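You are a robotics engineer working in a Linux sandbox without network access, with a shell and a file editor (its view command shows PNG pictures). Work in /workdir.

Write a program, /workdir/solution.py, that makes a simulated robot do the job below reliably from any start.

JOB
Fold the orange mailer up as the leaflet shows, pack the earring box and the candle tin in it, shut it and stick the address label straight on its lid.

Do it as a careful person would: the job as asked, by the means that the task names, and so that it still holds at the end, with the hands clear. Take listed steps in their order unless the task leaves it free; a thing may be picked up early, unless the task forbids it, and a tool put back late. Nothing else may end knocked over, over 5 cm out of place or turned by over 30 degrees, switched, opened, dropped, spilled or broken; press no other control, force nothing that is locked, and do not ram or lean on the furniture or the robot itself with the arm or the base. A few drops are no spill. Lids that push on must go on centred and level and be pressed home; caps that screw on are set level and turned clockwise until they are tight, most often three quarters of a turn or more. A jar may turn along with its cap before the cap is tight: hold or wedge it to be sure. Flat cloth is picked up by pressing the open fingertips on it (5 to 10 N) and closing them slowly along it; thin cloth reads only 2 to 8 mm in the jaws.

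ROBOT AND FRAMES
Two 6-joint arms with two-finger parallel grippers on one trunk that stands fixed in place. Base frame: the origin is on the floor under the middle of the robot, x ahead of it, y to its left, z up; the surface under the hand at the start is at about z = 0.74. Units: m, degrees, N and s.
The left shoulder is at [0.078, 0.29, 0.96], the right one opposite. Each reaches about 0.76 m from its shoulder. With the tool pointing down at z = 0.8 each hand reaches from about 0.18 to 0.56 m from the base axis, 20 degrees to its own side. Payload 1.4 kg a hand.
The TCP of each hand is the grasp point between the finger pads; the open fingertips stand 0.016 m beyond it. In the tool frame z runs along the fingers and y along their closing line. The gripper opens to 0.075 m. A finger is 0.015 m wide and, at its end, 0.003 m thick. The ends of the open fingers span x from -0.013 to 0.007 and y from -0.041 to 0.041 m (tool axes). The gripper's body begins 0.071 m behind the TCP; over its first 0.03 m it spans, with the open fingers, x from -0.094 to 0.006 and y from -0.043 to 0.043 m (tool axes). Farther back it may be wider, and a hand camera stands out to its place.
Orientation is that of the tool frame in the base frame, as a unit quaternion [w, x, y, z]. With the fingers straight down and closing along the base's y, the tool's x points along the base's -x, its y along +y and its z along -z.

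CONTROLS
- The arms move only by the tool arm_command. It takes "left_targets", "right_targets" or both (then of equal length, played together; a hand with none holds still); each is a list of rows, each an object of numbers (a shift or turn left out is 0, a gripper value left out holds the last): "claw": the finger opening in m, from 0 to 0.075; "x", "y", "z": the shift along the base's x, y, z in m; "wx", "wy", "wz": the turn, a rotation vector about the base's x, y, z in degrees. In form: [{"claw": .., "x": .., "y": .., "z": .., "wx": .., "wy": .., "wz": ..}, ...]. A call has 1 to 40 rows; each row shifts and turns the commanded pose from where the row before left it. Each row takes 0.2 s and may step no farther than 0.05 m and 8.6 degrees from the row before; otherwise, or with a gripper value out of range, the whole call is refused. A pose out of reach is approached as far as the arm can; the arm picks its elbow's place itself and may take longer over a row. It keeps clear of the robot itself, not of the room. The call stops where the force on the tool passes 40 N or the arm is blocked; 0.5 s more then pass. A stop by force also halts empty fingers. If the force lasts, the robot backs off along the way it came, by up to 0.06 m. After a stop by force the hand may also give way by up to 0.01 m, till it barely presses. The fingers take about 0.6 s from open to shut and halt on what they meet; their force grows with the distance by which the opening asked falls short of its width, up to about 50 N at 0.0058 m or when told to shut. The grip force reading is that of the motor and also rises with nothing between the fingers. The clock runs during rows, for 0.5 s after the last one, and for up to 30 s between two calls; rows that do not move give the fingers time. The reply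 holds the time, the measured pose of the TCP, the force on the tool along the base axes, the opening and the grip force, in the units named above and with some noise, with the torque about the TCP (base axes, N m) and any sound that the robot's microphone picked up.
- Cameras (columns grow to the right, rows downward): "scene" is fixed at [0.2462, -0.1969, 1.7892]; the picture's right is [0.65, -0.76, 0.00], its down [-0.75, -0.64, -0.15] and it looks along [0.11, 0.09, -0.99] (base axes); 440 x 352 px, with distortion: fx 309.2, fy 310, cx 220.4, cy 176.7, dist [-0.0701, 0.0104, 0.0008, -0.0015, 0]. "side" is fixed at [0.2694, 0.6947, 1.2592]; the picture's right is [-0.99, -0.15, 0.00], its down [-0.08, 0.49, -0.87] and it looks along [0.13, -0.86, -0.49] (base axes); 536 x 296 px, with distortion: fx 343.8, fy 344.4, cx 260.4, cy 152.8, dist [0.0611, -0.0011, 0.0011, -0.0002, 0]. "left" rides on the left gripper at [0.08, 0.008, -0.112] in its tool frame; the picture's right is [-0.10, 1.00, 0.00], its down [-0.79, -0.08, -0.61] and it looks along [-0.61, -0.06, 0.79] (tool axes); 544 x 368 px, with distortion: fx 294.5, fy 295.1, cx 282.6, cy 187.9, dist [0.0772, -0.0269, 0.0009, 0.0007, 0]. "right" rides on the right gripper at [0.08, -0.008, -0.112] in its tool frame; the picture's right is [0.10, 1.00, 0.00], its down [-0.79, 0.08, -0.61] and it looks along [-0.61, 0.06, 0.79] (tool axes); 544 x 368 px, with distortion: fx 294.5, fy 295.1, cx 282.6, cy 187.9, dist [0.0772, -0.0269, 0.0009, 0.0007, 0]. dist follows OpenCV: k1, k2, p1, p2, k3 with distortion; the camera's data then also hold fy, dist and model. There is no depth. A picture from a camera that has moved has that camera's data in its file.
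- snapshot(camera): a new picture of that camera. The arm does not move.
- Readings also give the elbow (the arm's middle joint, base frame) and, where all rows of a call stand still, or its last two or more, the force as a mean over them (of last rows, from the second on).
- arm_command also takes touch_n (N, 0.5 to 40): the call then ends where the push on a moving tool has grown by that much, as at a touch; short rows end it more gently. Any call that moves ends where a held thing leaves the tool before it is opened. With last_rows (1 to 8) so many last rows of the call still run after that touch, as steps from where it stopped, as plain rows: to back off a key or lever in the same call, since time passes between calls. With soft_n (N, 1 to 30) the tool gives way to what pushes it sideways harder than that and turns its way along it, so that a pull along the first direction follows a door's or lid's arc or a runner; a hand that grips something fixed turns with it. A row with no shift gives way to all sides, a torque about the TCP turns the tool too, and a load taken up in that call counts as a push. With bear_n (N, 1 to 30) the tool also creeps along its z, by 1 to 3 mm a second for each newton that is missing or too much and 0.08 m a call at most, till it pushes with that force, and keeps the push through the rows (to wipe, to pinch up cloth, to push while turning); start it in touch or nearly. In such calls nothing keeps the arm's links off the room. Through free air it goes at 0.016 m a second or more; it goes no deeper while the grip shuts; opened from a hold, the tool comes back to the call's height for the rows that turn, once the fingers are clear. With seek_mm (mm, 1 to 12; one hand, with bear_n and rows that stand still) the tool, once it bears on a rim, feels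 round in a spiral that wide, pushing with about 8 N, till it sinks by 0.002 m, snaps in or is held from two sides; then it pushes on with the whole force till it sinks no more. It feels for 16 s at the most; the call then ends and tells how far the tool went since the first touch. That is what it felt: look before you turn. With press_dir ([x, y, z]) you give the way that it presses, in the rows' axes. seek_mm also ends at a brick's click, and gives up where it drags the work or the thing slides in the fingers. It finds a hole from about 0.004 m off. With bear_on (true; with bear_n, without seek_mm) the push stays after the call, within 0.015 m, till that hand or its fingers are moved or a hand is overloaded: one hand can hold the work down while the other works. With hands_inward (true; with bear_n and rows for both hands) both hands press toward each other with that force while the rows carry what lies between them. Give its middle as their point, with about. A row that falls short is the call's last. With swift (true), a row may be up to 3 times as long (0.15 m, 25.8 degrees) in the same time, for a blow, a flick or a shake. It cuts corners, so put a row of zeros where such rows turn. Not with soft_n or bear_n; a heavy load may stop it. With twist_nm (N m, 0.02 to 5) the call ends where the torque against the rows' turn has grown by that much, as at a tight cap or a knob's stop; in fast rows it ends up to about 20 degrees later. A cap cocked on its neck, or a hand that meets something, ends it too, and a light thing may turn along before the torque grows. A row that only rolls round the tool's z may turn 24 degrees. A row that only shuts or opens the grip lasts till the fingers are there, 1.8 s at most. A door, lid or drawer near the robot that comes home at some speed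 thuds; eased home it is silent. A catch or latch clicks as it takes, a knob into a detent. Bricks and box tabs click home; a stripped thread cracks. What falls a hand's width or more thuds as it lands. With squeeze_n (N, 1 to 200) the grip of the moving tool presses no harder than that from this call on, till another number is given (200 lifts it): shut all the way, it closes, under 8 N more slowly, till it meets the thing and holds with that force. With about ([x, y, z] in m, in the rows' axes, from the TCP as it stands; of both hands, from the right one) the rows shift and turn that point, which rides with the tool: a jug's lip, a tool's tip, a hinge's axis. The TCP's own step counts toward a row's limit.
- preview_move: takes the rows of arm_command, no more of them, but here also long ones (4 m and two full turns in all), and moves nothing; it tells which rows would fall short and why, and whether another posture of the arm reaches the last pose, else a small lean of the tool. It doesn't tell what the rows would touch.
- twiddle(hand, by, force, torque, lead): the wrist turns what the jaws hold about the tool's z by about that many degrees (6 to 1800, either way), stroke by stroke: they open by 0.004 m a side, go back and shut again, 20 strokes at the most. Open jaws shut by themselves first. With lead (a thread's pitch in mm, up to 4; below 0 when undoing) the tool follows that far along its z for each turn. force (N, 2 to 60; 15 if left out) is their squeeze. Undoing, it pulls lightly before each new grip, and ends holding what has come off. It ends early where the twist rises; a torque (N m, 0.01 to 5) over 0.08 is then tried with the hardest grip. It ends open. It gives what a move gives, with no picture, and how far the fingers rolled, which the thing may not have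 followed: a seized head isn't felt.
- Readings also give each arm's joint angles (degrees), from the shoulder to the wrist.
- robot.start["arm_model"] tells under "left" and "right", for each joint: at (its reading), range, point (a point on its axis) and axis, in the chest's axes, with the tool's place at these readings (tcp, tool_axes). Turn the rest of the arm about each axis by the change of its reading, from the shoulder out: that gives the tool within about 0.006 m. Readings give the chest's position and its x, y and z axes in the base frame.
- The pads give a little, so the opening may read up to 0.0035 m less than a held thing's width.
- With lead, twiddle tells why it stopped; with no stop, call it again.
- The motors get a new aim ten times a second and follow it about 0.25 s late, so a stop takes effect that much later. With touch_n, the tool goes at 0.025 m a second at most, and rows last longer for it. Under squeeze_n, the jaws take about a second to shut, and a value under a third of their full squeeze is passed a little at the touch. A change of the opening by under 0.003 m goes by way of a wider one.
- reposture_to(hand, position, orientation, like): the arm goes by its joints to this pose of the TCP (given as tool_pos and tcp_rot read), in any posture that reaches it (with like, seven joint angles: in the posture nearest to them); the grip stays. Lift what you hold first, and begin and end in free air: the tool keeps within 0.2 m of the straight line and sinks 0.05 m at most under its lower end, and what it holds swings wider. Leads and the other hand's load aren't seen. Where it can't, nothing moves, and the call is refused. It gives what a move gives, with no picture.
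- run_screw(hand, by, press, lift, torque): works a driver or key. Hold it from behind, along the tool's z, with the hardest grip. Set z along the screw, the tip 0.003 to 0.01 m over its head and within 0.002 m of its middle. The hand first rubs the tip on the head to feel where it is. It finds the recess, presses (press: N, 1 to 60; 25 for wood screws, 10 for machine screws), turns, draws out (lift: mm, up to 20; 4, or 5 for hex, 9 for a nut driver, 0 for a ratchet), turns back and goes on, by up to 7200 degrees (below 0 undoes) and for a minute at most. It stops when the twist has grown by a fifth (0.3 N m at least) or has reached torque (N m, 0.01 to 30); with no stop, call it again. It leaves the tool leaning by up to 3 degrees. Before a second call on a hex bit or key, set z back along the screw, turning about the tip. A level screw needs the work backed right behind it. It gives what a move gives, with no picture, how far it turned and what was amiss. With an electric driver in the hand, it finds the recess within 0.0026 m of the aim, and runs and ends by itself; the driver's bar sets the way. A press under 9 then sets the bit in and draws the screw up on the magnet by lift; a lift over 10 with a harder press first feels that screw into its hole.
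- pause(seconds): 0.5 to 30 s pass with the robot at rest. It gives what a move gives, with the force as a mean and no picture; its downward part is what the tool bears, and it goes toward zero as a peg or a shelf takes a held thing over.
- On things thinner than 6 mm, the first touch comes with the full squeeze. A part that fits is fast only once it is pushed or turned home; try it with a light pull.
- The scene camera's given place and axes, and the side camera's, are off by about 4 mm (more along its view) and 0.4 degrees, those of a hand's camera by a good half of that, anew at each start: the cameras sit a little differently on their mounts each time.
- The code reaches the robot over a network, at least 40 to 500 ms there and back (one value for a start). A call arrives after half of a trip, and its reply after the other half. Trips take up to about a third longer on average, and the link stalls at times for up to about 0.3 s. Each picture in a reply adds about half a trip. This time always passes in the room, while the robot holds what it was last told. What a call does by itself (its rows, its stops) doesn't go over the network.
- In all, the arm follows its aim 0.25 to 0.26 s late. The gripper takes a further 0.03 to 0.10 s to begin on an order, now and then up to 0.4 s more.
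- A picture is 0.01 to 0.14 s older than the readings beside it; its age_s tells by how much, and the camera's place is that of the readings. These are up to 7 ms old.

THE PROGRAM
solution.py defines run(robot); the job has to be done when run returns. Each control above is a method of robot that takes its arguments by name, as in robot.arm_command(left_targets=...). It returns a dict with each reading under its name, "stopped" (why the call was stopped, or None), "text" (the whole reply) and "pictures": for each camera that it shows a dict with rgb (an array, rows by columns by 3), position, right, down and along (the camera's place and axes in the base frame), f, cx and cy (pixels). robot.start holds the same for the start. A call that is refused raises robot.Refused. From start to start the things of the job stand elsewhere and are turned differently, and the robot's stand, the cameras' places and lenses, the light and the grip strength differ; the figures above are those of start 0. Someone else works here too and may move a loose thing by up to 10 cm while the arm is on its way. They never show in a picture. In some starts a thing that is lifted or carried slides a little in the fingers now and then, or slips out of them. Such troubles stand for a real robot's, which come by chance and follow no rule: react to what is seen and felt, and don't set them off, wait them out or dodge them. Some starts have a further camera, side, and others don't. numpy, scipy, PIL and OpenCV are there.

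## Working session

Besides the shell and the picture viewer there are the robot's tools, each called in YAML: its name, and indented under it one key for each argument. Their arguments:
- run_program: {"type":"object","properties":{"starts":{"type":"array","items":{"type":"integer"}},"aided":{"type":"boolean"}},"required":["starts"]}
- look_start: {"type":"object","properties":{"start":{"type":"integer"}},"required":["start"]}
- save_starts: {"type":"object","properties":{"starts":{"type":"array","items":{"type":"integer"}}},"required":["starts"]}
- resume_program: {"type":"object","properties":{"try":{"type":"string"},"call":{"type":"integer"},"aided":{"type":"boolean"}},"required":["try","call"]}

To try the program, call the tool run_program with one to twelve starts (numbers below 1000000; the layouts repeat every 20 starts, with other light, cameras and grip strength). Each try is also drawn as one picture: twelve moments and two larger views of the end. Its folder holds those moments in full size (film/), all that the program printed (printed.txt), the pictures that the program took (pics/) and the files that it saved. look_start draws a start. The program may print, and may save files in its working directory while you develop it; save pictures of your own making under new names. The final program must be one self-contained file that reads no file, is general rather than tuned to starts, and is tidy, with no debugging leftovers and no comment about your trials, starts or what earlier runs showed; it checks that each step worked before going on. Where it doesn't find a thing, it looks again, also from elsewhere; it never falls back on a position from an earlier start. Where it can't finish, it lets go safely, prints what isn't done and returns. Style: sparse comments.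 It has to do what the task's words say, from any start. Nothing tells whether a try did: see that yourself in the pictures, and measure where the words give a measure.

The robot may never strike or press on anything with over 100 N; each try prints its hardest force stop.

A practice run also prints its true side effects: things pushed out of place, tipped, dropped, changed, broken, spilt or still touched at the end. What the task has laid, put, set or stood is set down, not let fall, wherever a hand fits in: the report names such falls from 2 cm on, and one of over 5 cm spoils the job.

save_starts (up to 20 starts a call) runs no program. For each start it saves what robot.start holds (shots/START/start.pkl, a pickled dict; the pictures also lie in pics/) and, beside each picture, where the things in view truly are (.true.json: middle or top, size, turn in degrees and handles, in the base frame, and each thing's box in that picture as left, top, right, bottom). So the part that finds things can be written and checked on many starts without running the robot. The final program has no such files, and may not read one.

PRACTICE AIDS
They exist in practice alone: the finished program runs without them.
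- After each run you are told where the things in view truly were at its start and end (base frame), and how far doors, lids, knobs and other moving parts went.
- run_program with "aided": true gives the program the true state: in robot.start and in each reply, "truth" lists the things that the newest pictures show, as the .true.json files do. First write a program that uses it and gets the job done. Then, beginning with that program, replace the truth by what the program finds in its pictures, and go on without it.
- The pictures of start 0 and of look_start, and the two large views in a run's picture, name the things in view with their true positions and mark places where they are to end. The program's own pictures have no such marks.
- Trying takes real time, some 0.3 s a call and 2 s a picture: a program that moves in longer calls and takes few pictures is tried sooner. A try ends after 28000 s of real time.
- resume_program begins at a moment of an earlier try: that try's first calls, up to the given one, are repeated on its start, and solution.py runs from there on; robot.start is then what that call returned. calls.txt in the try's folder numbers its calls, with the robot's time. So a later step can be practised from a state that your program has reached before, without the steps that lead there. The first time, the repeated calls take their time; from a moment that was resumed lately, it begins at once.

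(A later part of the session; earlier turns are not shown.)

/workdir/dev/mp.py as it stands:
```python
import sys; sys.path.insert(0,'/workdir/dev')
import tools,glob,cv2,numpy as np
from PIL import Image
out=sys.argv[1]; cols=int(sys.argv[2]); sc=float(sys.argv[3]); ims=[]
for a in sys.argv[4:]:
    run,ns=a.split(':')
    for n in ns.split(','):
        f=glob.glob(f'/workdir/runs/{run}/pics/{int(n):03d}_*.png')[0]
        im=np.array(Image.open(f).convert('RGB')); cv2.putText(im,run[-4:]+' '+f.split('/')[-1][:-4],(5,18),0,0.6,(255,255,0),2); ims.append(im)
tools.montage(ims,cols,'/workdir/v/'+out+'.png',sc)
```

View /workdir/v/p51.png

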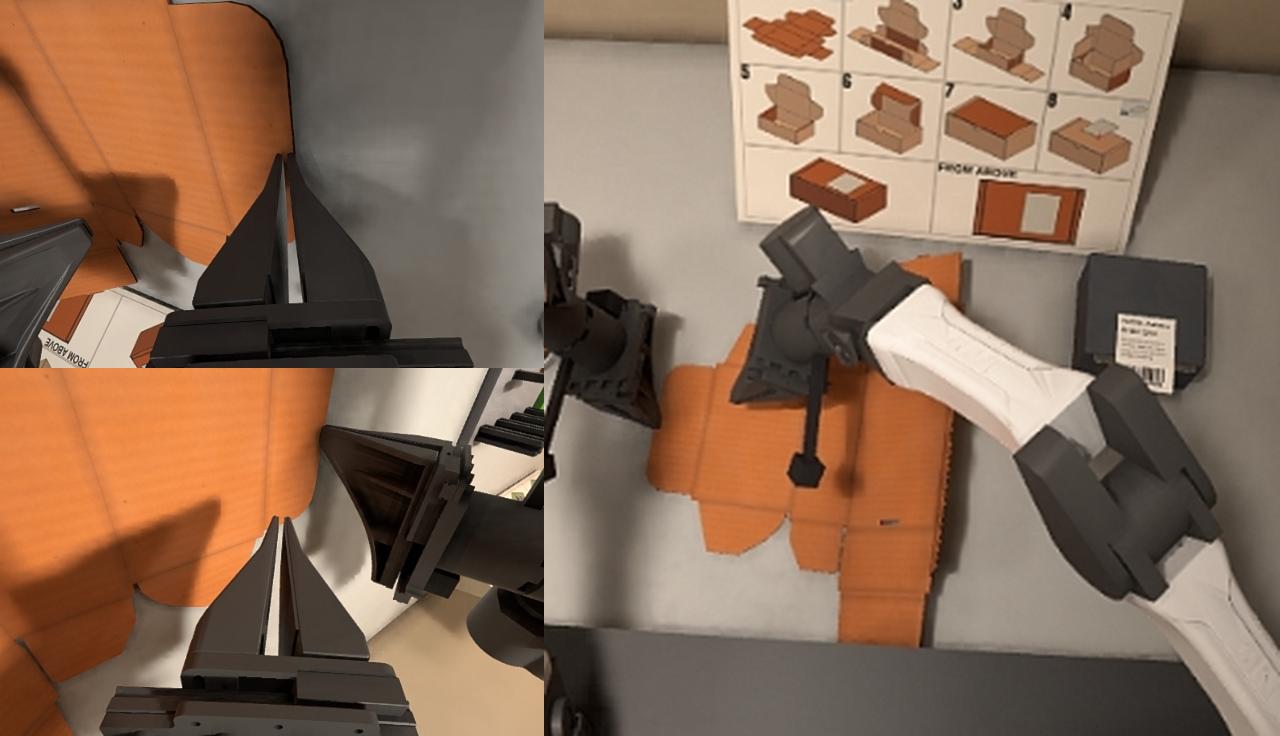

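```bash
cd /workdir && grep -n "TRUNK" src/*.py | head; grep -n "^TRUNK" -A4 src/core.py; python dev/mp.py t51 3 0.85 096_start1051:0,2,249,250,263,264,278,335,340 2>&1 | tail -1; ls runs/096_start1051/pics | head -8; grep -n "x 0\.\|AT " runs/08[236]_start*/log.txt | grep -v LOOK | awk '{print $4,$5,$6}' | grep -E " -?[0-9]\)| 1[78][0-9]\)| -1[78][0-9]\)| -?[12][0-9]\)" | sort | uniq -c | sort -k2 | head -30
```

```text
src/core.py:153:TRUNK = [(EYE, np.array([0, 0, 130]), np.array([145, 450, 25])), (EYE, np.array([0, 0, 460]), np.array([70, 70, 350]))]
src/core.py:179:TRUNK_BOXES = stack(TRUNK)
src/hands.py:42:        boxes = TRUNK + [box for state in (self.state, self.doubt) if state for box in panel_boxes(shape(state))]
src/plan.py:54:            yield min(self.room.gaps(centres, radii).min(), gap((centres, radii), TRUNK_BOXES),
src/plan.py:60:            yield min(gap(body, TRUNK_BOXES) for body in postures[-1]) - 4
src/task.py:440:            gaps = [min(gap(body, TRUNK_BOXES), self.room.gaps(*body)[2 * len(BLADE):].min()) for body in bodies]
153:TRUNK = [(EYE, np.array([0, 0, 130]), np.array([145, 450, 25])), (EYE, np.array([0, 0, 460]), np.array([70, 70, 350]))]
154-
155-
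156-def spheres(q, sg, claw):
157-    """Centres and radii of spheres that cover an arm from its elbow on, the fingers first."""
--
179:TRUNK_BOXES = stack(TRUNK)
180-
181-
182-def gap(body, boxes):
183-    """The least distance of the spheres from the boxes (stacked axes, centres, half sizes)."""
000_left.json
000_left.png
000_right.json
000_right.png
000_scene.json
000_scene.png
000_side.json
000_side.png
      2 (380 48 -9)
      1 (380 49 -9)
      1 (388 10 -22)
      1 (388 9 -21)
      1 (389 10 -21)
      1 (395 -30 12)
      1 (395 -32 12)
      1 (395 -33 12)
      2 (398 23 -17)
      1 (398 24 -17)
      1 (404 -5 -4)
      1 (404 -7 -4)
      1 (404 18 -13)
      1 (404 20 -13)
      1 (405 -6 -4)
      1 (405 20 -12)
      1 (405 21 -13)
      2 (407 25 -17)
      1 (407 25 -18)
      1 (410 17 4)
      3 (411 17 4)
      1 (411 19 4)
      1 (412 17 5)
      2 (417 17 -176)
      1 (417 17 -177)
      1 (419 10 -10)
      1 (419 10 -178)
      1 (419 12 -11)
      2 (419 12 -178)
      1 (420 12 -10)
```

View /workdir/v/t51.png

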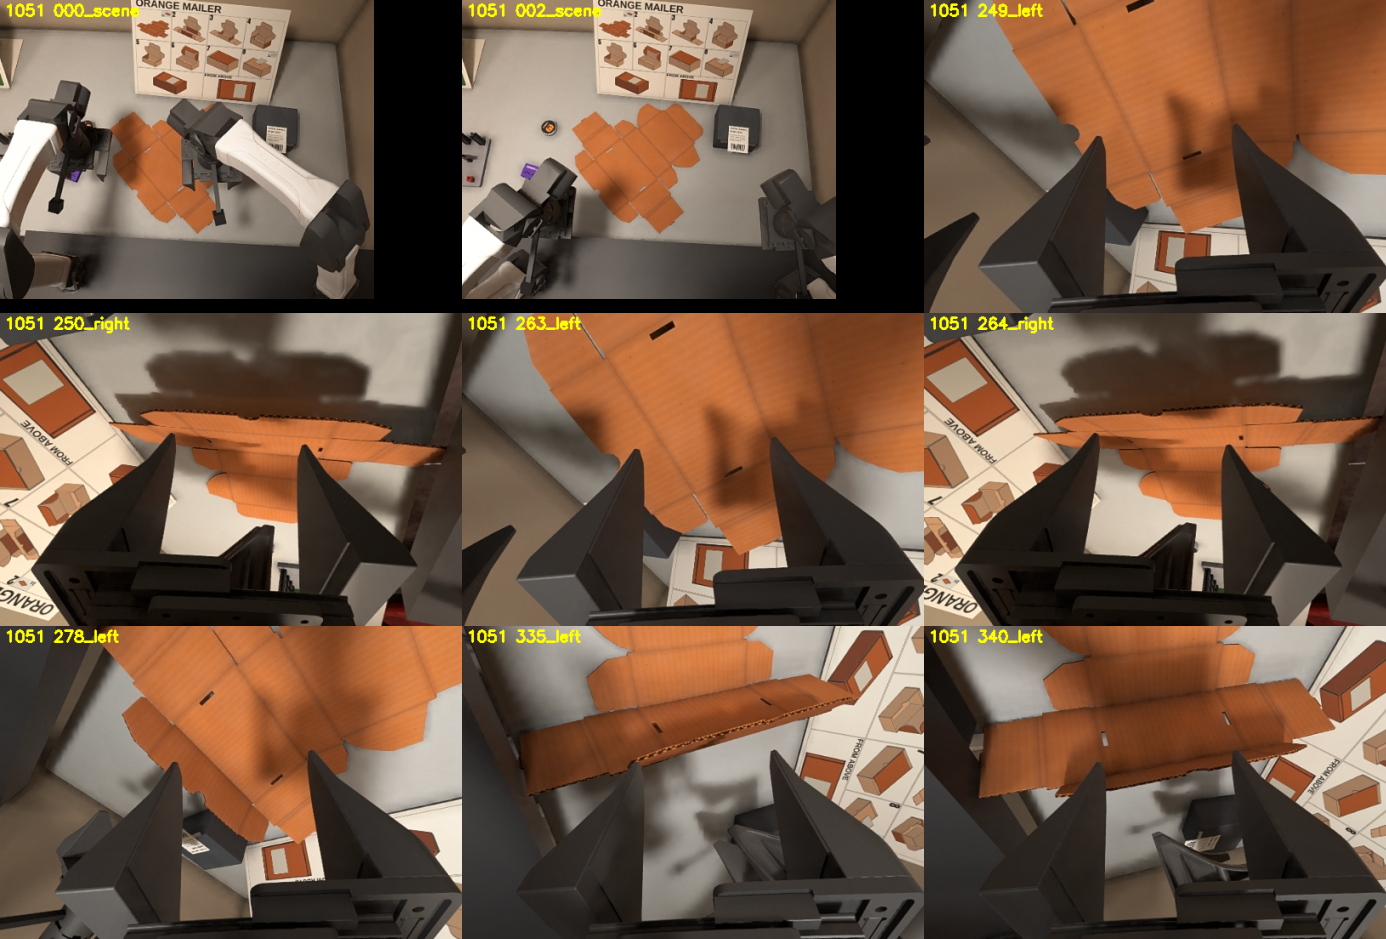

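```bash
cd /workdir; wc -l src/*.py; cat src/core.py
```

```text
    59 src/card.py
   500 src/core.py
   348 src/hands.py
   339 src/plan.py
   679 src/task.py
   472 src/vision.py
  2397 total
"""Folds the mailer, packs it, shuts it and labels it.

Lengths are in mm and angles in degrees. The world frame is the robot's base frame lifted to the table top.
"""
import copy
import re
from contextlib import suppress
from functools import partial
from itertools import islice, product
from operator import itemgetter

import cv2
import numpy as np
from scipy.ndimage import map_coordinates
from scipy.optimize import least_squares
from scipy.spatial.transform import Rotation

TABLE = np.array([0, 0, 740.0])
HANDS = ('left', 'right')
SIDE = {'left': 1, 'right': -1}
EYE = np.eye(3)
first, second = itemgetter(0), itemgetter(1)


class Trouble(Exception):
    pass


# ---------------------------------------------------------------- geometry

def rx(a):
    c, s = np.cos(np.radians(a)), np.sin(np.radians(a))
    return np.array([[1, 0, 0], [0, c, -s], [0, s, c]])


def ry(a):
    c, s = np.cos(np.radians(a)), np.sin(np.radians(a))
    return np.array([[c, 0, s], [0, 1, 0], [-s, 0, c]])


def rz(a):
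    c, s = np.cos(np.radians(a)), np.sin(np.radians(a))
    return np.array([[c, -s, 0], [s, c, 0], [0, 0, 1]])


def turn(v):
    return cv2.Rodrigues(np.radians(np.asarray(v, float)))[0]


def unturn(R):
    return np.degrees(Rotation.from_matrix(R).as_rotvec())


def wrap(a):
    return (a + 180) % 360 - 180


def polar(r, a):
    return r * np.array([np.cos(np.radians(a)), np.sin(np.radians(a))])


def heading(v):
    return np.degrees(np.arctan2(v[1], v[0]))


def norm(v):
    return np.sqrt(np.sum(np.square(v), -1))


def place(pose):
    """Axes and origin of a pose (x, y, yaw) on the table."""
    return rz(pose[2]), np.array([pose[0], pose[1], 0.0])


DOWN = np.diag([-1.0, 1.0, -1.0])


def tilt(az, pitch=0, roll=0):
    """Tool down, its slanted side facing az degrees left of +y; pitch tips it that way, roll to its left."""
    return rz(90 + az) @ ry(-pitch) @ rx(roll) @ DOWN


def lean(az, x, y):
    """Tool down, its slanted side facing az, with its body leaning toward +x and +y by these angles."""
    return turn((-y, x, 0)) @ tilt(az)


# ---------------------------------------------------------------- arms

LIMITS = np.array([[-148, 173], [-88, 118], [2, 175], [-88, 88], [2, 178], [-118, 118]], float)
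STIFFNESS = np.array([85, 85, 85, 15, 15, 12.0]) * 1000
DEAD_BAND = np.array([0.27, 0.75, 0.46, 0.42, 0.42, 0.42])
PLAY = np.array([0.15, 0.06, 0, 0, 0.04, 0.04])
FLEX = np.array([0, 0.05, 0.03, 0.38, 0.37, 0.3])
BEYOND = np.triu(np.tile([0, 1.3, 1.0, 0.45, 0.35, 0.65], (6, 1)))
SHOULDER = np.array([60, 300, 220.9])
UPPER, FORE, WRIST, BEND = 264, 252.5, 74.4, 13.65
FLANGE = np.array([44, 0, 166.3])
TIP, HEEL = np.array([-1, 0, 16.0]), np.array([6, 0, -71.0])


def chain(q, sg):
    """TCP, tool axes, and a point and direction of each joint's axis."""
    o = SHOULDER * [1, sg, 1]
    R = rz(-sg * q[0])
    points, axes = [o], [np.array([0, 0, -sg * 1.0])]
    for step, angle in (((20, 0, 0), q[1]), ((0, 0, UPPER), q[2] - BEND), ((0, 0, FORE), q[3] + BEND)):
        o = o + R @ step
        points.append(o)
        axes.append(R[:, 1])
        R = R @ ry(angle)
    o = o + WRIST * R[:, 2]
    axes.append(-sg * R[:, 0])
    R = R @ rx(-sg * (q[4] - 90))
    axes.append(-sg * R[:, 2])
    R = R @ rz(-sg * q[5])
    return o + R @ FLANGE, R, np.array(points + [o, o]), np.array(axes)


def solve(p, R, sg):
    """Joint angles for a TCP pose, and how much farther the arm could stretch."""
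    w = p - R @ FLANGE - SHOULDER * [1, sg, 1]
    az = heading(w)
    M = rz(-az) @ R
    pitch = np.arctan2(M[0, 2], M[2, 2]) % (2 * np.pi)
    r = np.hypot(w[0], w[1]) - 20 - WRIST * np.sin(pitch)
    z = w[2] - WRIST * np.cos(pitch)
    e = np.arccos(min(1, max(-1, (r * r + z * z - UPPER ** 2 - FORE ** 2) / (2 * UPPER * FORE))))
    q2 = np.degrees(np.arctan2(r, z) - np.arctan2(FORE * np.sin(e), UPPER + FORE * np.cos(e)))
    q3 = np.degrees(e) + BEND
    q = np.array([-sg * az, q2, q3, np.degrees(pitch) - q2 - q3,
                  90 + sg * np.degrees(np.arcsin(min(1, max(-1, M[1, 2])))),
                  -sg * np.degrees(np.arctan2(M[1, 0], M[1, 1]))])
    return q, UPPER + FORE - np.hypot(r, z)


def sag(q, sg):
    """How far the joints give under the arm's weight without the readings showing it."""
    _, R, J, axes = chain(q, sg)
    centres = np.array([J[1], (J[1] + J[2]) / 2, (J[2] + J[3]) / 2, (J[3] + J[4]) / 2, J[4] + 20 * R[:, 2],
                        J[4] + R @ [10, 0, 80]])
    lever = BEYOND @ centres - BEYOND.sum(1)[:, None] * J
    torque = 9.81e-3 * (lever[:, 0] * axes[:, 1] - lever[:, 1] * axes[:, 0])
    return FLEX * torque + 0.11 * np.tanh(torque / [1, 0.3, 0.3, 0.1, 0.1, 0.5])


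BLADE = np.array([(-1, 2, 13, 4), (-5, 3, 3, 7), (-3, 5, -12, 9), (-19, 5, -12, 9), (-5, 8, -33, 12), (-25, 8, -33, 12),
                  (-42, 8, -33, 12), (-6, 12, -55, 14), (-32, 12, -55, 14), (-58, 12, -55, 14), (-82, 12, -58, 13)], float)
PALM = np.array([(x, y, -76, 17) for x in (-80, -56, -32, -8) for y in (-28, 0, 28)]
                + [(-44, 0, z, 33) for z in (-105, -130, -155, -180)]
                + [(x, 0, -122, 10) for x in (0, 20, 40, 60)] + [(90, 0, -123, 25)], float)
LINKS = 11
TRUNK = [(EYE, np.array([0, 0, 130]), np.array([145, 450, 25])), (EYE, np.array([0, 0, 460]), np.array([70, 70, 350]))]


def spheres(q, sg, claw):
    """Centres and radii of spheres that cover an arm from its elbow on, the fingers first."""
    p, R, J, axes = chain(q, sg)
    blade = BLADE + [0, claw / 2, 0, 0]
    hand = np.vstack([blade, blade * [1, -1, 1, 1], PALM])
    links = np.vstack([J[4] + np.outer([-15, 30, 70], sg * axes[4]), J[3] + np.outer([-15, 15], axes[3]),
                       J[2] + np.outer(np.arange(6) / 6, J[3] - J[2])])
    return np.vstack([p + hand[:, :3] @ R.T, links]), np.concatenate([hand[:, 3], np.full(len(links), 38)])


def folded(q, sg):
    """How far the hand stays from its own upper arm and shoulder."""
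    if q[2] < 110:
        return np.inf
    J = chain(q, sg)[2]
    axis = np.vstack([J[0] - [0, 0, 45], np.linspace(J[1], J[2], 7)])
    return apart([part[:-LINKS] for part in spheres(q, sg, 75)], (axis, np.full(8, 34)))


def stack(boxes):
    return [np.array(column) for column in zip(*boxes)]


TRUNK_BOXES = stack(TRUNK)


def gap(body, boxes):
    """The least distance of the spheres from the boxes (stacked axes, centres, half sizes)."""
    centres, radii = body
    R, c, half = boxes
    return (norm(np.maximum(np.abs((centres - c[:, None]) @ R) - half[:, None], 0)) - radii).min()


def apart(a, b):
    return (norm(a[0][:, None] - b[0]) - a[1][:, None] - b[1]).min()


def route(start, goal, room, margin):
    """Joint waypoints that keep room(q) over the margin, except close to the two ends."""
    lever = np.resize([7, 7, 5, 4, 3, 2.0], len(start))
    far = lambda a, b: norm((a - b) * lever)
    ends = [(q, room(q) - 3) for q in (start, goal)]

    def free(a, b):
        steps = np.linspace(a, b, int(far(a, b) / 12) + 2)[1:]
        return all(room(q) >= min([margin] + [r + 0.15 * far(q, e) for e, r in ends]) for q in steps)

    if free(start, goal):
        return [start, goal]
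    if len(start) > 6:
        return None
    rng = np.random.default_rng(0)
    trees = [[[start]], [[goal]]]
    for k in range(1500):
        spread = 15 + k / 15
        aim = np.clip(start + rng.random() * (goal - start) + spread * rng.uniform(-1, 1, 6), *(LIMITS + [5, -5]).T)
        a = min(trees[k % 2], key=lambda path: far(path[-1], aim))
        q = a[-1] + (aim - a[-1]) * min(1, 80 / far(aim, a[-1]))
        again, stretch = solve(*chain(q, 1)[:2], 1)
        if stretch < 4 or np.abs(again - q).max() > 0.1 or not free(a[-1], q):
            continue
        trees[k % 2].append(a + [q])
        b = min(trees[1 - k % 2], key=lambda path: far(path[-1], q))
        if free(q, b[-1]):
            path = (a + [q] + b[::-1])[::1 - 2 * (k % 2)]
            for _ in range(40):
                i, j = np.sort(rng.uniform(0, len(path) - 1, 2))
                u, v = (path[int(t)] + t % 1 * (path[int(t) + 1] - path[int(t)]) for t in (i, j))
                if int(j) > int(i) and free(u, v):
                    path = path[:int(i) + 1] + [u, v] + path[int(j) + 1:]
            return path
    return None


class Way:
    """A waypoint: a fingertip's place (finger +1 or -1, 0 for their middle) and the force it exerts."""

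    def __init__(self, tip, R, claw, finger=0, force=(0, 0, 0), speed=150):
        self.tip, self.R, self.claw, self.finger, self.speed = np.asarray(tip, float), R, claw, finger, speed
        self.force = np.asarray(force, float)
        self.p = self.tip - R @ (TIP + [0, finger * claw / 2, 0])

    def but(self, **changes):
        """A copy with these changes and, unless one is given, no force."""
        return Way(**{'tip': self.tip, 'R': self.R, 'claw': self.claw, 'finger': self.finger, 'speed': self.speed, **changes})

    def by(self, x=0, y=0, z=0, **changes):
        return self.but(tip=self.tip + [x, y, z], **changes)

    def back(self, distance, **changes):
        return self.but(tip=self.tip - distance * self.R[:, 2], **changes)

    def moved(self, R, t):
        return self.but(tip=R @ self.tip + t, R=R @ self.R, force=R @ self.force)

    def mirrored(self):
        flip = np.array([-1, 1, 1])
        return self.but(tip=flip * self.tip, R=flip[:, None] * self.R * [1, -1, 1], finger=-self.finger,
                        force=flip * self.force)


class Arm:
    """One arm. Its error holds the joints' offsets, the shift and turn of its base, and those of its camera."""

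    def __init__(self, name, reply):
        self.name, self.sg = name, SIDE[name]
        self.bias, self.drag = np.zeros(6), np.zeros(6)
        self.correct(np.r_[np.zeros(10), -0.8, np.zeros(7)])
        self.read(reply)
        self.claw = self.opening
        self.lost = self.reset = False
        self.load, self.contact = None, TIP
        self.resync()

    def correct(self, error):
        self.error, self.offset, self.Rb = error, error[:6], turn(error[9:12])
        shoulder = SHOULDER * [1, self.sg, 1]
        self.tb = shoulder + error[6:9] - self.Rb @ shoulder
        along = np.array([-0.6092, -self.sg * 0.06, 0.7907])
        right = np.cross(along, [0, 0, 1])
        self.lens = np.array([79.5, self.sg * 7.8, -111.7]), np.c_[right, np.cross(along, right), along]
        self.lens = self.lens[0], self.lens[1] / norm(self.lens[1].T)

    def read(self, reply):
        w, x, y, z = reply[self.name + '_tcp_rot']
        self.seen = 1000 * np.array(reply[self.name + '_tool_pos']) - TABLE, Rotation.from_quat([x, y, z, w]).as_matrix()
        self.q = solve(*self.seen, self.sg)[0]
        self.opening = 1000 * reply[self.name + '_opening']

    def resync(self):
        self.sent, self.aim, self.push = self.seen, self.q.copy(), np.zeros(3)
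        self.drag = np.zeros(6)

    def forward(self, q):
        """The true pose of the TCP at these readings."""
        p, R = chain(q + self.offset + sag(q + self.offset, self.sg), self.sg)[:2]
        return self.Rb @ p + self.tb, self.Rb @ R

    def inverse(self, p, R, exact=True):
        """The readings for a true pose, and the room left to the limits (mm of stretch or degrees)."""
        q, stretch = solve((p - self.tb) @ self.Rb, self.Rb.T @ R, self.sg)
        q = q - self.offset - (sag(q - sag(q, self.sg), self.sg) if exact else 0)
        return q, min((q - LIMITS[:, 0]).min(), (LIMITS[:, 1] - q).min(), stretch)

    def body(self, q=None, claw=None):
        centres, radii = spheres((self.q if q is None else q) + self.offset, self.sg, self.claw if claw is None else claw)
        return centres @ self.Rb.T + self.tb, radii

    def laden(self, q, claw):
        """The body with one more sphere for what the hand carries."""
        centres, radii = self.body(q, claw)
        if not self.load:
            return centres, radii
        p, R = self.forward(q)
        return np.vstack([centres, p + self.load['ahead'] * R[:, 2]]), np.r_[radii, self.load['radius']]

    def dropped(self):
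        return bool(self.load) and self.opening < self.load['width'] - 6

    def camera(self, q, drag):
        p, R = self.forward(q - PLAY * drag)
        Rc = R @ self.lens[1]
        return p + R @ self.lens[0] + Rc @ self.error[12:15], Rc @ turn(self.error[15:])

    def tip(self, finger=0):
        p, R = self.forward(self.q - PLAY * self.drag)
        return p + R @ (TIP + [0, finger * self.opening / 2, 0])

    def give(self, q, force):
        """Joint deflections that make the hand exert this force at its point of contact."""
        p, R, points, axes = chain(q, self.sg)
        return np.degrees(np.cross(axes, p + R @ self.contact - points) @ force / STIFFNESS)

    def softness(self, q, direction):
        """How many mm the fingertip gives for each newton along this direction."""
        p, R, points, axes = chain(q, self.sg)
        return (np.cross(axes, p + R @ TIP - points) @ direction) ** 2 @ (1 / STIFFNESS)

    def steps(self, a, b):
        """How many rows the leg from state a to waypoint b needs."""
        p, R, force = a
        q = self.inverse(b.p, b.R, False)[0]
        sunk = norm(chain(q + self.give(q, b.force - force), self.sg)[0] - chain(q, self.sg)[0])
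        spin = norm(unturn(b.R @ R.T))
        return int(np.ceil(max((norm(b.p - p) + sunk) / (0.2 * b.speed), spin / min(6.0, 1 + 0.045 * b.speed), 1) - 1e-6))

    def row(self, p, R, force, claw):
        q = self.inverse(p, R)[0]
        if np.abs(q - self.aim).max() > 0.01:
            self.drag = np.clip(self.drag + (q - self.aim) / 0.08, -1, 1)
        self.aim, self.push, self.claw, self.reset = q, force, claw, False
        p, R = chain(q + self.drag * (DEAD_BAND + PLAY) - self.bias + self.give(q, force), self.sg)[:2]
        shift, spin = p - self.sent[0], unturn(R @ self.sent[1].T)
        scale = min(1, 49 / (norm(shift) + 1e-9), 8.5 / (norm(spin) + 1e-9))
        shift, spin = shift * scale, spin * scale
        self.sent = self.sent[0] + shift, turn(spin) @ self.sent[1]
        row = dict(zip(('x', 'y', 'z', 'wx', 'wy', 'wz'), map(float, np.r_[shift / 1000, spin])))
        return dict(row, claw=float(np.clip(claw / 1000, 0, 0.075)))


class Rig:
    def __init__(self, robot):
        self.robot = robot
        self.arms = {h: Arm(h, robot.start) for h in HANDS}
        self.text = ''

    def call(self, control, **arguments):
        try:
            reply = getattr(self.robot, control)(**arguments)
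        except self.robot.Refused as refusal:
            for arm in self.arms.values():
                arm.lost |= arm.name + '_targets' in arguments
            raise Trouble(f'a call was refused: {refusal}') from None
        if 'left_tool_pos' in reply:
            for arm in self.arms.values():
                arm.read(reply)
        self.text += reply['text']
        return reply

    def move(self, paths, hold=0, contact=TIP, **options):
        """Plays the hands' waypoints leg by leg together. Returns why it stopped early, or None."""
        arms = [self.arms[h] for h in paths]
        for a in arms:
            a.contact = contact
        state = {a.name: (*a.forward(a.aim), a.push) for a in arms}
        plan = {a.name: [] for a in arms}
        for leg in range(max(map(len, paths.values()))):
            ways = {a.name: paths[a.name][min(leg, len(paths[a.name]) - 1)] for a in arms}
            n = max(a.steps(state[a.name], ways[a.name]) for a in arms)
            for a in arms:
                (p, R, force), w = state[a.name], ways[a.name]
                spin = unturn(w.R @ R.T)
                for t in np.arange(1, n + 1) / n:
                    plan[a.name].append((p + t * (w.p - p), turn(t * spin) @ R, force + t * (w.force - force), w.claw))
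                state[a.name] = w.p, w.R, w.force
        return self.play({h: rows + rows[-1:] * hold for h, rows in plan.items()}, **options)

    def play(self, plan, **options):
        count, done, shortfalls = len(next(iter(plan.values()))), 0, 0
        while done < count:
            part = {h: rows[done:done + 40] for h, rows in plan.items()}
            for a in self.arms.values():
                # a stop takes the push off an idle hand too
                if a.reset and a.name not in plan and a.push.any():
                    part[a.name] = [(*a.forward(a.aim), a.push, a.claw)] * min(40, count - done)
            reply = self.call('arm_command', **options,
                              **{h + '_targets': [self.arms[h].row(*s) for s in rows] for h, rows in part.items()})
            stop = reply['stopped']
            short = re.search(r'out of reach.*?row (\d+).*?short by ([\d.]+) m and ([\d.]+)', reply['text'])
            if not stop and 'out of reach' not in reply['text']:
                done += 40
                continue
            for a in self.arms.values():
                if a.name in plan:
                    a.resync()
                    a.lost |= not stop or 'blocked' in stop
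                elif stop:
                    a.sent, a.reset = a.seen, True
            if stop:
                row = re.search(r'row (\d+)', stop)
                if 'left the tool' not in stop or not row or any(a.dropped() for a in self.arms.values()):
                    return stop
                done += max(int(row[1]) - 1, 1)
                continue
            # a row that falls only a little short is passed over
            shortfalls += 1
            if not short or float(short[2]) > 0.03 or float(short[3]) > 10 or shortfalls > 6:
                return 'out of reach'
            done += int(short[1])
            for name in plan:
                self.anchor(self.arms[name])
        return None

    def anchor(self, arm):
        """After a row out of reach the commanded pose is unknown; this sets it to the present one."""
        p, R = arm.seen
        with suppress(Trouble):
            self.call('reposture_to', hand=arm.name, position=((p + TABLE) / 1000).tolist(),
                      orientation=np.roll(Rotation.from_matrix(R).as_quat(), 1).tolist())
            arm.lost = False
        arm.resync()
        arm.sent = p, R

    def travel(self, goals, clear, margin=20):
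        """Takes the hands through free air to these waypoints, together where they can, else in the given order."""
        arms = [self.arms[h] for h in goals]
        ends = []
        for a in arms:
            if a.lost:
                self.anchor(a)
            q, room = a.inverse(goals[a.name].p, goals[a.name].R)
            if room < 0:
                raise Trouble(f'the {a.name} hand cannot reach {goals[a.name].tip.round()}')
            ends.append(q)
            a.bias *= 1 - min(0.7, np.abs(q - a.aim).max() / 60)
        idle = [a.body() for a in self.arms.values() if a not in arms]

        def room(q):
            moving = [a.laden(joints, max(a.opening, goals[a.name].claw)) for a, joints in zip(arms, q.reshape(-1, 6))]
            return min(*map(clear, moving), *map(folded, q.reshape(-1, 6), [a.sg for a in arms]), apart(*moving, *idle) - 12)

        path = route(np.concatenate([a.aim for a in arms]), np.concatenate(ends), room, margin)
        if path is None and len(arms) > 1:
            for h in goals:
                self.travel({h: goals[h]}, clear, margin)
            return
        if path is None and margin > 8:
            return self.travel(goals, clear, margin / 2)
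        if path is None:
            raise Trouble(f'no free way for the {arms[0].name} hand')
        fine = np.vstack([path[:1]] + [np.linspace(a, b, 12)[1:] for a, b in zip(path, path[1:])]).reshape(-1, len(arms), 6)
        cost = np.full(len(fine) - 1, 1e-6)
        for k, a in enumerate(arms):
            poses = [chain(q, a.sg)[:2] for q in fine[:, k]]
            cost = np.maximum(cost, [max(norm(p1 - p0) / 42, norm(unturn(R1 @ R0.T)) / 7.5)
                                     for (p0, R0), (p1, R1) in zip(poses, poses[1:])])
        clock = np.r_[0, np.cumsum(cost)]
        ticks = np.linspace(0, clock[-1], int(clock[-1]) + 2)[1:]
        plan = {}
        for k, a in enumerate(arms):
            joints = np.array([np.interp(ticks, clock, column) for column in fine[:, k].T]).T
            plan[a.name] = [(*a.forward(q), np.zeros(3), goals[a.name].claw) for q in joints]
        stop = self.play(plan)
        if stop:
            raise Trouble(f'a move through free air was stopped: {stop}')

    def settle(self, *hands, within=1.2):
        """Takes out what friction has left, for hands in free air."""
        for _ in range(2):
            rows = {}
            for a in map(self.arms.get, hands):
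                p, R = a.forward(a.aim)
                if norm(p + R @ TIP - a.tip()) < within:
                    continue
                miss = a.aim - a.q + PLAY * a.drag
                way = np.where(np.abs(a.drag) > 0.99, a.drag, np.sign(miss))
                a.bias = np.clip(a.bias - np.where(way == a.drag, miss, 0), -1.5, 1.5)
                # a joint that has overshot goes back and comes again from the same side
                a.drag = np.where(miss * way < -0.08, -1.3 * way, way)
                rows[a.name + '_targets'] = [a.row(p, R, a.push, a.claw) for _ in range(2)]
                a.drag = way
                rows[a.name + '_targets'] += [a.row(p, R, a.push, a.claw) for _ in range(2)]
            if not rows:
                return
            self.call('arm_command', **rows)
```

```bash
cd /workdir; cat src/hands.py
```

```text
from vision import *

# ---------------------------------------------------------------- moving and looking round the mailer

PARK = {h: Way((165, SIDE[h] * 230, 225), tilt(-90, 10), 40) for h in HANDS}
FLAT = dict({name: 0.0 for name in NAMES[1:]}, x=420, y=0, yaw=0, on_back=True)
SURVEY = {'left': [(420, 320, 0), (560, 220, 0), (330, 420, 0), (330, 150, 0), (560, 420, 0), (450, 0, 0)],
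          'right': [(450, -300, 40), (570, -280, 40), (330, -300, 40), (450, -120, 40)]}
AIMS = np.array([tilt(*a) for a in np.random.default_rng(0).uniform((-220, -35, -45), (40, 40, 45), (4000, 3))])


class Moved(Trouble):
    pass


def offset(a, b):
    """How far apart two states place the mailer."""
    return np.hypot(np.hypot(a['x'] - b['x'], a['y'] - b['y']), 2 * wrap(a['yaw'] - b['yaw']))


class Hands(Rig):
    """Waypoints are given in the mailer's frame for the right hand at work; with s = -1 they are mirrored."""

    def __init__(self, robot):
        super().__init__(robot)
        self.state, self.things, self.s = dict(FLAT), {}, 1
        self.room = self.scene = self.tape = self.doubt = self.alarm = None
        self.grips, self.packed, self.locked, self.missed = {}, {}, set(), np.zeros(3)

    # ------------------------------------------------ moves

    def roles(self):
        """The working hand and the other one."""
        return HANDS[::-self.s]

    def placed(self, hand, way):
        """A hand that holds the mailer keeps to the pose at which it took it."""
        return (way if self.s > 0 else way.mirrored()).moved(*place(self.grips.get(hand, pose_of(self.state))))

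    def clearance(self, taking=None):
        """A measure of a body's distance from all that stands about, except from goods being taken and their table."""
        boxes = TRUNK + [box for state in (self.state, self.doubt) if state for box in panel_boxes(shape(state))]
        boxes += [(rz(pose[2]), np.array([*pose[:2], 9]), np.array([28, 24, 9])) for n, pose in self.things.items()
                  if n in GOODS and n != taking]
        solids = stack(boxes)

        def clear(body):
            (x, y, z), radii = body[0].T, body[1]
            around = self.room.gaps(body[0]) if self.room else np.min([z - 80, 600 + 0.45 * z - x, y + 410], 0)
            return min(gap(body, solids), (np.minimum(around, z + 30 * bool(taking)) - radii).min())
        return clear

    def fly(self, goals, margin=20):
        """Free travel to waypoints in the world; a hand that is in the way is parked first."""
        clear = self.clearance()
        for hand in goals:
            arm = self.arms[hand]
            out = Way(arm.tip(), arm.forward(arm.q)[1], arm.claw, speed=120).back(40)
            q, room = arm.inverse(out.p, out.R)
            if room > 3 and not arm.lost and clear(arm.body()) < min(8, clear(arm.body(q)) - 8):
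                self.play_ways({hand: [out]})
        ends = {h: self.arms[h].laden(self.arms[h].inverse(w.p, w.R)[0], w.claw) for h, w in goals.items()}
        leader = next(iter(goals))
        other = HANDS[leader == 'left']
        busy = other in self.grips or self.arms[other].load
        if not busy and apart(ends[leader], self.arms[other].body()) < (15 if other in goals else 40):
            self.travel({other: PARK[other].but(claw=self.arms[other].claw)}, clear, margin)
        self.travel(goals, clear, margin)

    def park(self, *hands):
        if self.tape is None:
            self.fly({h: PARK[h].by(x=40, z=50, claw=0) if self.arms[h].load else PARK[h] for h in hands})

    def play_ways(self, paths, settle=False, firm=False, **options):
        """With firm, the hand is meant to press hard and a stop by force is no trouble."""
        stop = self.move(paths, **options)
        if stop and not (firm and 'force' in stop):
            raise Trouble(f'a move was stopped: {stop}')
        if settle:
            free = {h: ways[-1] for h, ways in paths.items() if h not in self.grips and not ways[-1].force.any()}
            if any(norm(self.arms[h].tip(way.finger) - way.tip) > 15 for h, way in free.items()):
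                raise Moved('a hand has met something on its way')
            self.settle(*free)

    def go(self, work=None, other=None):
        if self.tape is not None:
            return self.do(work and [work], other and [other])
        self.fly({h: self.placed(h, w) for h, w in zip(self.roles()[::-1], (other, work)) if w})

    def do(self, work=None, other=None, **options):
        paths = {h: [self.placed(h, w) for w in ways] for h, ways in zip(self.roles(), (work, other)) if ways}
        if self.tape is None:
            return self.play_ways(paths, **options)
        for leg in range(max(map(len, paths.values()))):
            self.tape.append({h: ways[min(leg, len(ways) - 1)] for h, ways in paths.items()})

    def pinched(self, hand, what):
        if self.tape is None and self.arms[hand].opening < 1:
            raise Trouble(f'the {what} is not between the fingers')

    def recover(self, trouble):
        """Backs the hands out along their fingers, the one that holds the mailer last, after setting down what they carry."""
        print(trouble)
        order = sorted(HANDS, key=lambda hand: hand in self.grips)
        self.tape, self.grips, clear = None, {}, self.clearance()
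        for hand in order:
            arm = self.arms[hand]
            try:
                if arm.lost:
                    self.anchor(arm)
                here = Way(arm.tip(), arm.forward(arm.q)[1], arm.claw, speed=60)
                if arm.load and not arm.load['width']:
                    # the label would cling to an opened finger, so it is kept
                    self.move({hand: [here.by(z=max(110 - here.tip[2], 10))]})
                    continue
                if arm.load and not arm.dropped():
                    self.move({hand: [here.but(tip=(*here.tip[:2], 4), speed=25)]}, touch_n=8)
                    here = here.but(tip=arm.tip())
                elif clear(arm.body()) > 15 and not arm.push.any():
                    arm.load = None
                    continue
                arm.load, here = None, here.but(claw=min(arm.opening + 26, 75) if arm.opening > 4 or arm.claw < 1 else arm.claw)
                self.move({hand: [here]}, hold=3)
                self.move({hand: [here.back(25).by(z=np.clip(80 - here.tip[2], 15, 60)),
                                  here.back(40).by(z=max(95 - here.tip[2], 20))]}, squeeze_n=200)
            except Trouble as further:
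                print(further)

    def wait(self, seconds):
        if self.tape is None:
            self.call('pause', seconds=seconds)

    def expect(self, **angles):
        """Notes the creases' new angles; a name that ends in _ means the working hand's side."""
        self.state = {**self.state, **{self.crease(n): a for n, a in angles.items()}}
        if self.tape is not None:
            self.tape.append({'card': shape(self.state)})

    def crease(self, name):
        return name[:-1].replace('_', ' ') + '-+'[self.s > 0] if name.endswith('_') else name

    def angle(self, name):
        return self.state[self.crease(name)]

    # ------------------------------------------------ pictures

    def view(self, camera, slack=None):
        picture = self.call('snapshot', camera=camera)['pictures'][camera]
        bodies = [a.body(claw=a.opening) for a in self.arms.values()]
        if camera == 'scene':
            return View(picture, *(self.scene or camera_of(picture)), bodies, slack or (0.5, 0.03))
        arm = self.arms[camera]
        return View(picture, *arm.camera(joints_of(arm, picture), arm.drag), bodies, slack or (0.7, 0.12))

    def vantages(self, hand, target, distances, other, ray=None, margin=45):
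        """Free poses from which the hand's camera sees the target, those that look along the ray first."""
        arm, clear = self.arms[hand], self.clearance()
        rays = AIMS @ arm.lens[1] @ [0, -0.17, 0.985]
        order = np.argsort(-rays @ ray) if ray is not None else np.arange(len(rays))
        for k in order[rays[order, 2] < (-0.5 if ray is None else max(-0.5, ray[2]))][:1500]:
            eye = target - np.interp(k % 7, (0, 6), distances) * rays[k]
            way = Way(eye - AIMS[k] @ (arm.lens[0] - TIP), AIMS[k], 75)
            q, room = arm.inverse(way.p, way.R, False)
            if room > 8:
                body = arm.body(q, 75)
                sight = np.linspace(eye, target, 12)[:-3], np.zeros(9)
                if min(clear(body), apart(body, other), folded(q, arm.sg) + 20) > margin and apart(sight, other) > 10:
                    yield way, q

    def watch(self, distances=(260, 360), **aims):
        """Points the hands' cameras along (target, ray). Returns the hands that got there."""
        goals = {}
        for hand, (target, ray) in aims.items():
            arm, other = self.arms[hand], self.arms[HANDS[hand == 'left']]
            if arm.load:
                continue
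            there = goals.get(other.name, PARK[other.name] if other.name in aims else None)
            body = other.body(other.inverse(there.p, there.R)[0], 75) if there else other.body()
            options = list(islice(self.vantages(hand, np.array(target, float), distances, body, np.array(ray)), 6))
            if options:
                goals[hand] = min(options, key=lambda option: norm(option[1] - arm.q))[0]
        if goals:
            self.fly(goals)
            self.wait(0.5)
        return list(goals)

    def sweep(self, hand):
        """The fixed camera's view, then the hand's views of its part of the table."""
        yield self.view('scene')
        for spot in SURVEY[hand]:
            if self.watch((330, 420), **{hand: (spot, (0.3, 0, -1))}):
                yield self.view(hand)

    def hinges(self):
        """The creases that can still move."""
        fast = [n + '-+'[s > 0] for s in self.locked for n in ('outer', 'top', 'inner', 'front ear', 'back ear')]
        return [n for n in NAMES[1:] if n not in fast]

    def judge(self, views, state, loose):
        """Fits a guess of the state. Returns its score, the state and the share of the edges that were found."""
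        slack = {n: 14 if n in loose else 4 if state[n] > 3 else 0.7 for n in self.hinges()}
        views = [copy.copy(v) for v in views]
        state = fit(views, state, dict(x=12, y=12, yaw=6), (22, 16, 11))[0]
        state, evidence = fit(views, state, dict(slack, x=8, y=8, yaw=4), (12, 8, 5, 3, 2))
        found, sought = sum(evidence['found'].values()), sum(evidence['sought'].values())
        if state['lid'] > 60 and any(shows_goods(view, state) for view in views):
            found = 0
        return found - 0.6 * (sought - found) + match(views, state) / 100, state, found / (sought + 30)

    def look(self, *hands, before=None, loose=()):
        """Measures the mailer. Creases that should have changed since the state before may have stayed behind."""
        if self.tape is not None:
            return
        views, before = [self.view(camera) for camera in ('scene',) + hands], before or self.state
        changed = [n for n in self.hinges() if abs(self.state[n] - before[n]) > 14]
        standing = bool(self.state['back'] > 30 and self.state['lid'] < 40)
        loose = changed + [self.crease(n) for n in loose] + ['back'] * standing
        groups = [changed] * (len(changed) > 1) + [[n] for n in changed]
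        changes = [{'back': self.state['back'] + sway} for sway in (-12, 12) if standing]
        changes += [{n: before[n] for n in self.hinges() + ['x', 'y', 'yaw', 'on_back']}] * bool(changed)
        changes += [{n: before[n] + share * (self.state[n] - before[n]) for n in group}
                    for group in groups for share in (0, 0.5, 1)]

        def weigh(*guesses):
            best = max((self.judge(views, guess, loose) for guess in guesses), key=first)
            best = max(best, self.judge(views, best[1], loose), key=first) if changed else best
            for change in changes:
                if any(abs(best[1][n] - change[n]) > 6 for n in change if n in PANELS):
                    rival = self.judge(views, {**best[1], **change}, loose)
                    best = rival if rival[0] > best[0] + 12 else best
            return best

        best = weigh(self.state)
        guesses = [self.state] + [before] * bool(changed) + [dict(self.state, on_back=not self.state['on_back'])] * standing
        for view in views:
            if best[2] < 0.55 or norm(pose_of(best[1])[:2] - pose_of(self.state)[:2]) > 25 and view is views[0]:
                found = [find_mailer(view, guess, guess['yaw'] + np.arange(-60, 61, 6)) for guess in guesses]
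                best = max(best, weigh(*filter(None, found)), key=first) if any(found) else best
        if best[2] < 0.4:
            raise Trouble('the mailer does not look as it should')
        self.state, self.doubt = best[1], None

    def inspect(self, before=None):
        """Looks at the mailer from both sides. Where that fails, it is sought from above and looked at from elsewhere."""
        for ahead, inward in ((0.3, 0.6), (0.6, 0.3), (0, 0.4)):
            self.doubt = before
            middle = place(pose_of(self.state))[1] + [0, 0, 30]
            try:
                return self.look(*self.watch(**{h: (middle, (ahead, -inward * SIDE[h], -0.75)) for h in HANDS}), before=before)
            except Trouble as trouble:
                self.recover(trouble)
            self.park(*HANDS)
            view = self.view('scene')
            flags = (False, True) if self.state['back'] > 30 else (True,)
            guesses = [find_mailer(view, dict(self.state, on_back=flag), range(-180, 180, 6)) for flag in flags]
            self.state = max(filter(None, guesses), key=lambda guess: self.judge([view], guess, ())[0], default=self.state)
        raise Trouble('the mailer has been lost from sight')

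    def confirm(self, *hands):
        """Makes sure that the mailer is still in its place. With a hand's view, its new measures are kept."""
        if self.tape is not None:
            return
        known = self.state
        try:
            self.look(*hands)
        except Trouble:
            # a mailer that the fixed camera finds nowhere lies hidden under the hands
            if hands:
                raise
        moved = offset(self.state, known) > 15
        # an alarm that a closer look has proved false is not raised again
        if moved and not (self.alarm and offset(self.alarm, known) < 7):
            self.alarm = known
            raise Moved('the mailer has been moved')
        self.state = self.state if hands and not moved else known

    # ------------------------------------------------ survey

    def locate_blank(self):
        for view in self.sweep('left'):
            state = find_mailer(view, FLAT, range(-180, 180, 5))
            if state:
                return fit([view], state, dict(x=20, y=20, yaw=10))[0]
        raise Trouble('the flat mailer is nowhere to be seen')

    def sights(self, hand):
        """Fits the hand's camera to the blank from widely different postures."""
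        arm, other, (R, t) = self.arms[hand], self.arms[HANDS[hand == 'left']], place(pose_of(self.state))
        ways, joints = zip(*islice(self.vantages(hand, t + R @ [0, 40, 0], (250, 400), other.body()), 120))
        distance, order = norm(np.array(joints)[:, None] - np.array(joints)), []
        while len(order) < min(10, len(ways)):
            order.append(distance[order].min(0).argmax() if order else distance.sum(0).argmin())
        found = []
        for k in sorted(order[:6], key=lambda k: joints[k][5]) + order[6:]:
            self.fly({hand: ways[k]}, 35)
            self.wait(0.5)
            view = self.view(hand, (25, 5))
            evidence = fit([view], self.state, {}, (30, 22, 15, 10, 6, 4, 2.5, 2, 2))[1]
            if sum(evidence['found'].values()) > max(90, 0.7 * sum(evidence['sought'].values())):
                found.append((arm, arm.q.copy(), arm.drag.copy(), view, weight_of(evidence)))
            if len(found) == 6:
                break
        return found

    def survey(self):
        """Calibrates the arms and the fixed camera on the flat blank, and maps the table."""
        self.fly(PARK, 35)
        self.state = self.locate_blank()
        for _ in range(3):
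            fixed, sights, seen = [self.view('scene', (5, 0.4))], [], self.state
            self.room = Room(fixed, [], seen, {})
            for hand in HANDS:
                sights.append(self.sights(hand))
                fixed.append(self.view('scene'))
                self.fly({hand: PARK[hand]}, 35)
            self.state = self.locate_blank()
            if norm(pose_of(self.state)[:2] - pose_of(seen)[:2]) < 4 and min(map(len, sights)) >= 3:
                pose, misfit = calibrate(list(self.arms.values()), sights[0] + sights[1], pose_of(seen))
                if misfit < 2:
                    break
        else:
            raise Trouble('the cameras could not be calibrated on the mailer')
        self.state = posed(seen, pose)
        fit(fixed[:1], self.state, {}, (22, 15, 8, 4, 2.5, 2))
        self.scene = fixed[0].p, fixed[0].R
        for view in fixed:
            view.p, view.R = self.scene
        others = [self.view(h) for h in self.watch((330, 420), **{h: (SURVEY[h][0], (0.3, 0, -1)) for h in HANDS})]
        fixed.append(self.view('scene'))
        self.room = Room(fixed, others, self.state, {})
        for name in GOODS + (LABEL,):
            self.seek(name, fixed[:2] + others)
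        self.room = Room(fixed, others, self.state, self.things)

    def seek(self, name, views=()):
        """Finds a thing on the table, in the given views or else in new ones."""
        allowed = (GRID[..., 0] > self.room.front) & (GRID[..., 0] < 780) & (GRID[..., 1] > self.room.right)
        allowed &= (self.room.low < 30) | (self.room.tall < 30) if name == LABEL else GRID[..., 1] < 620
        found = [f for f in (find(view, name, allowed) for view in views) if f]
        fresh = self.sweep(HANDS[name == LABEL])
        while not found or max(f[1] for f in found) < 1.15:
            view = next(fresh, None)
            if view is None:
                break
            found += filter(None, [find(view, name, allowed)])
        if not found:
            raise Trouble(f'the {name} is nowhere to be seen')
        self.things[name] = max(found, key=second)[0]
```

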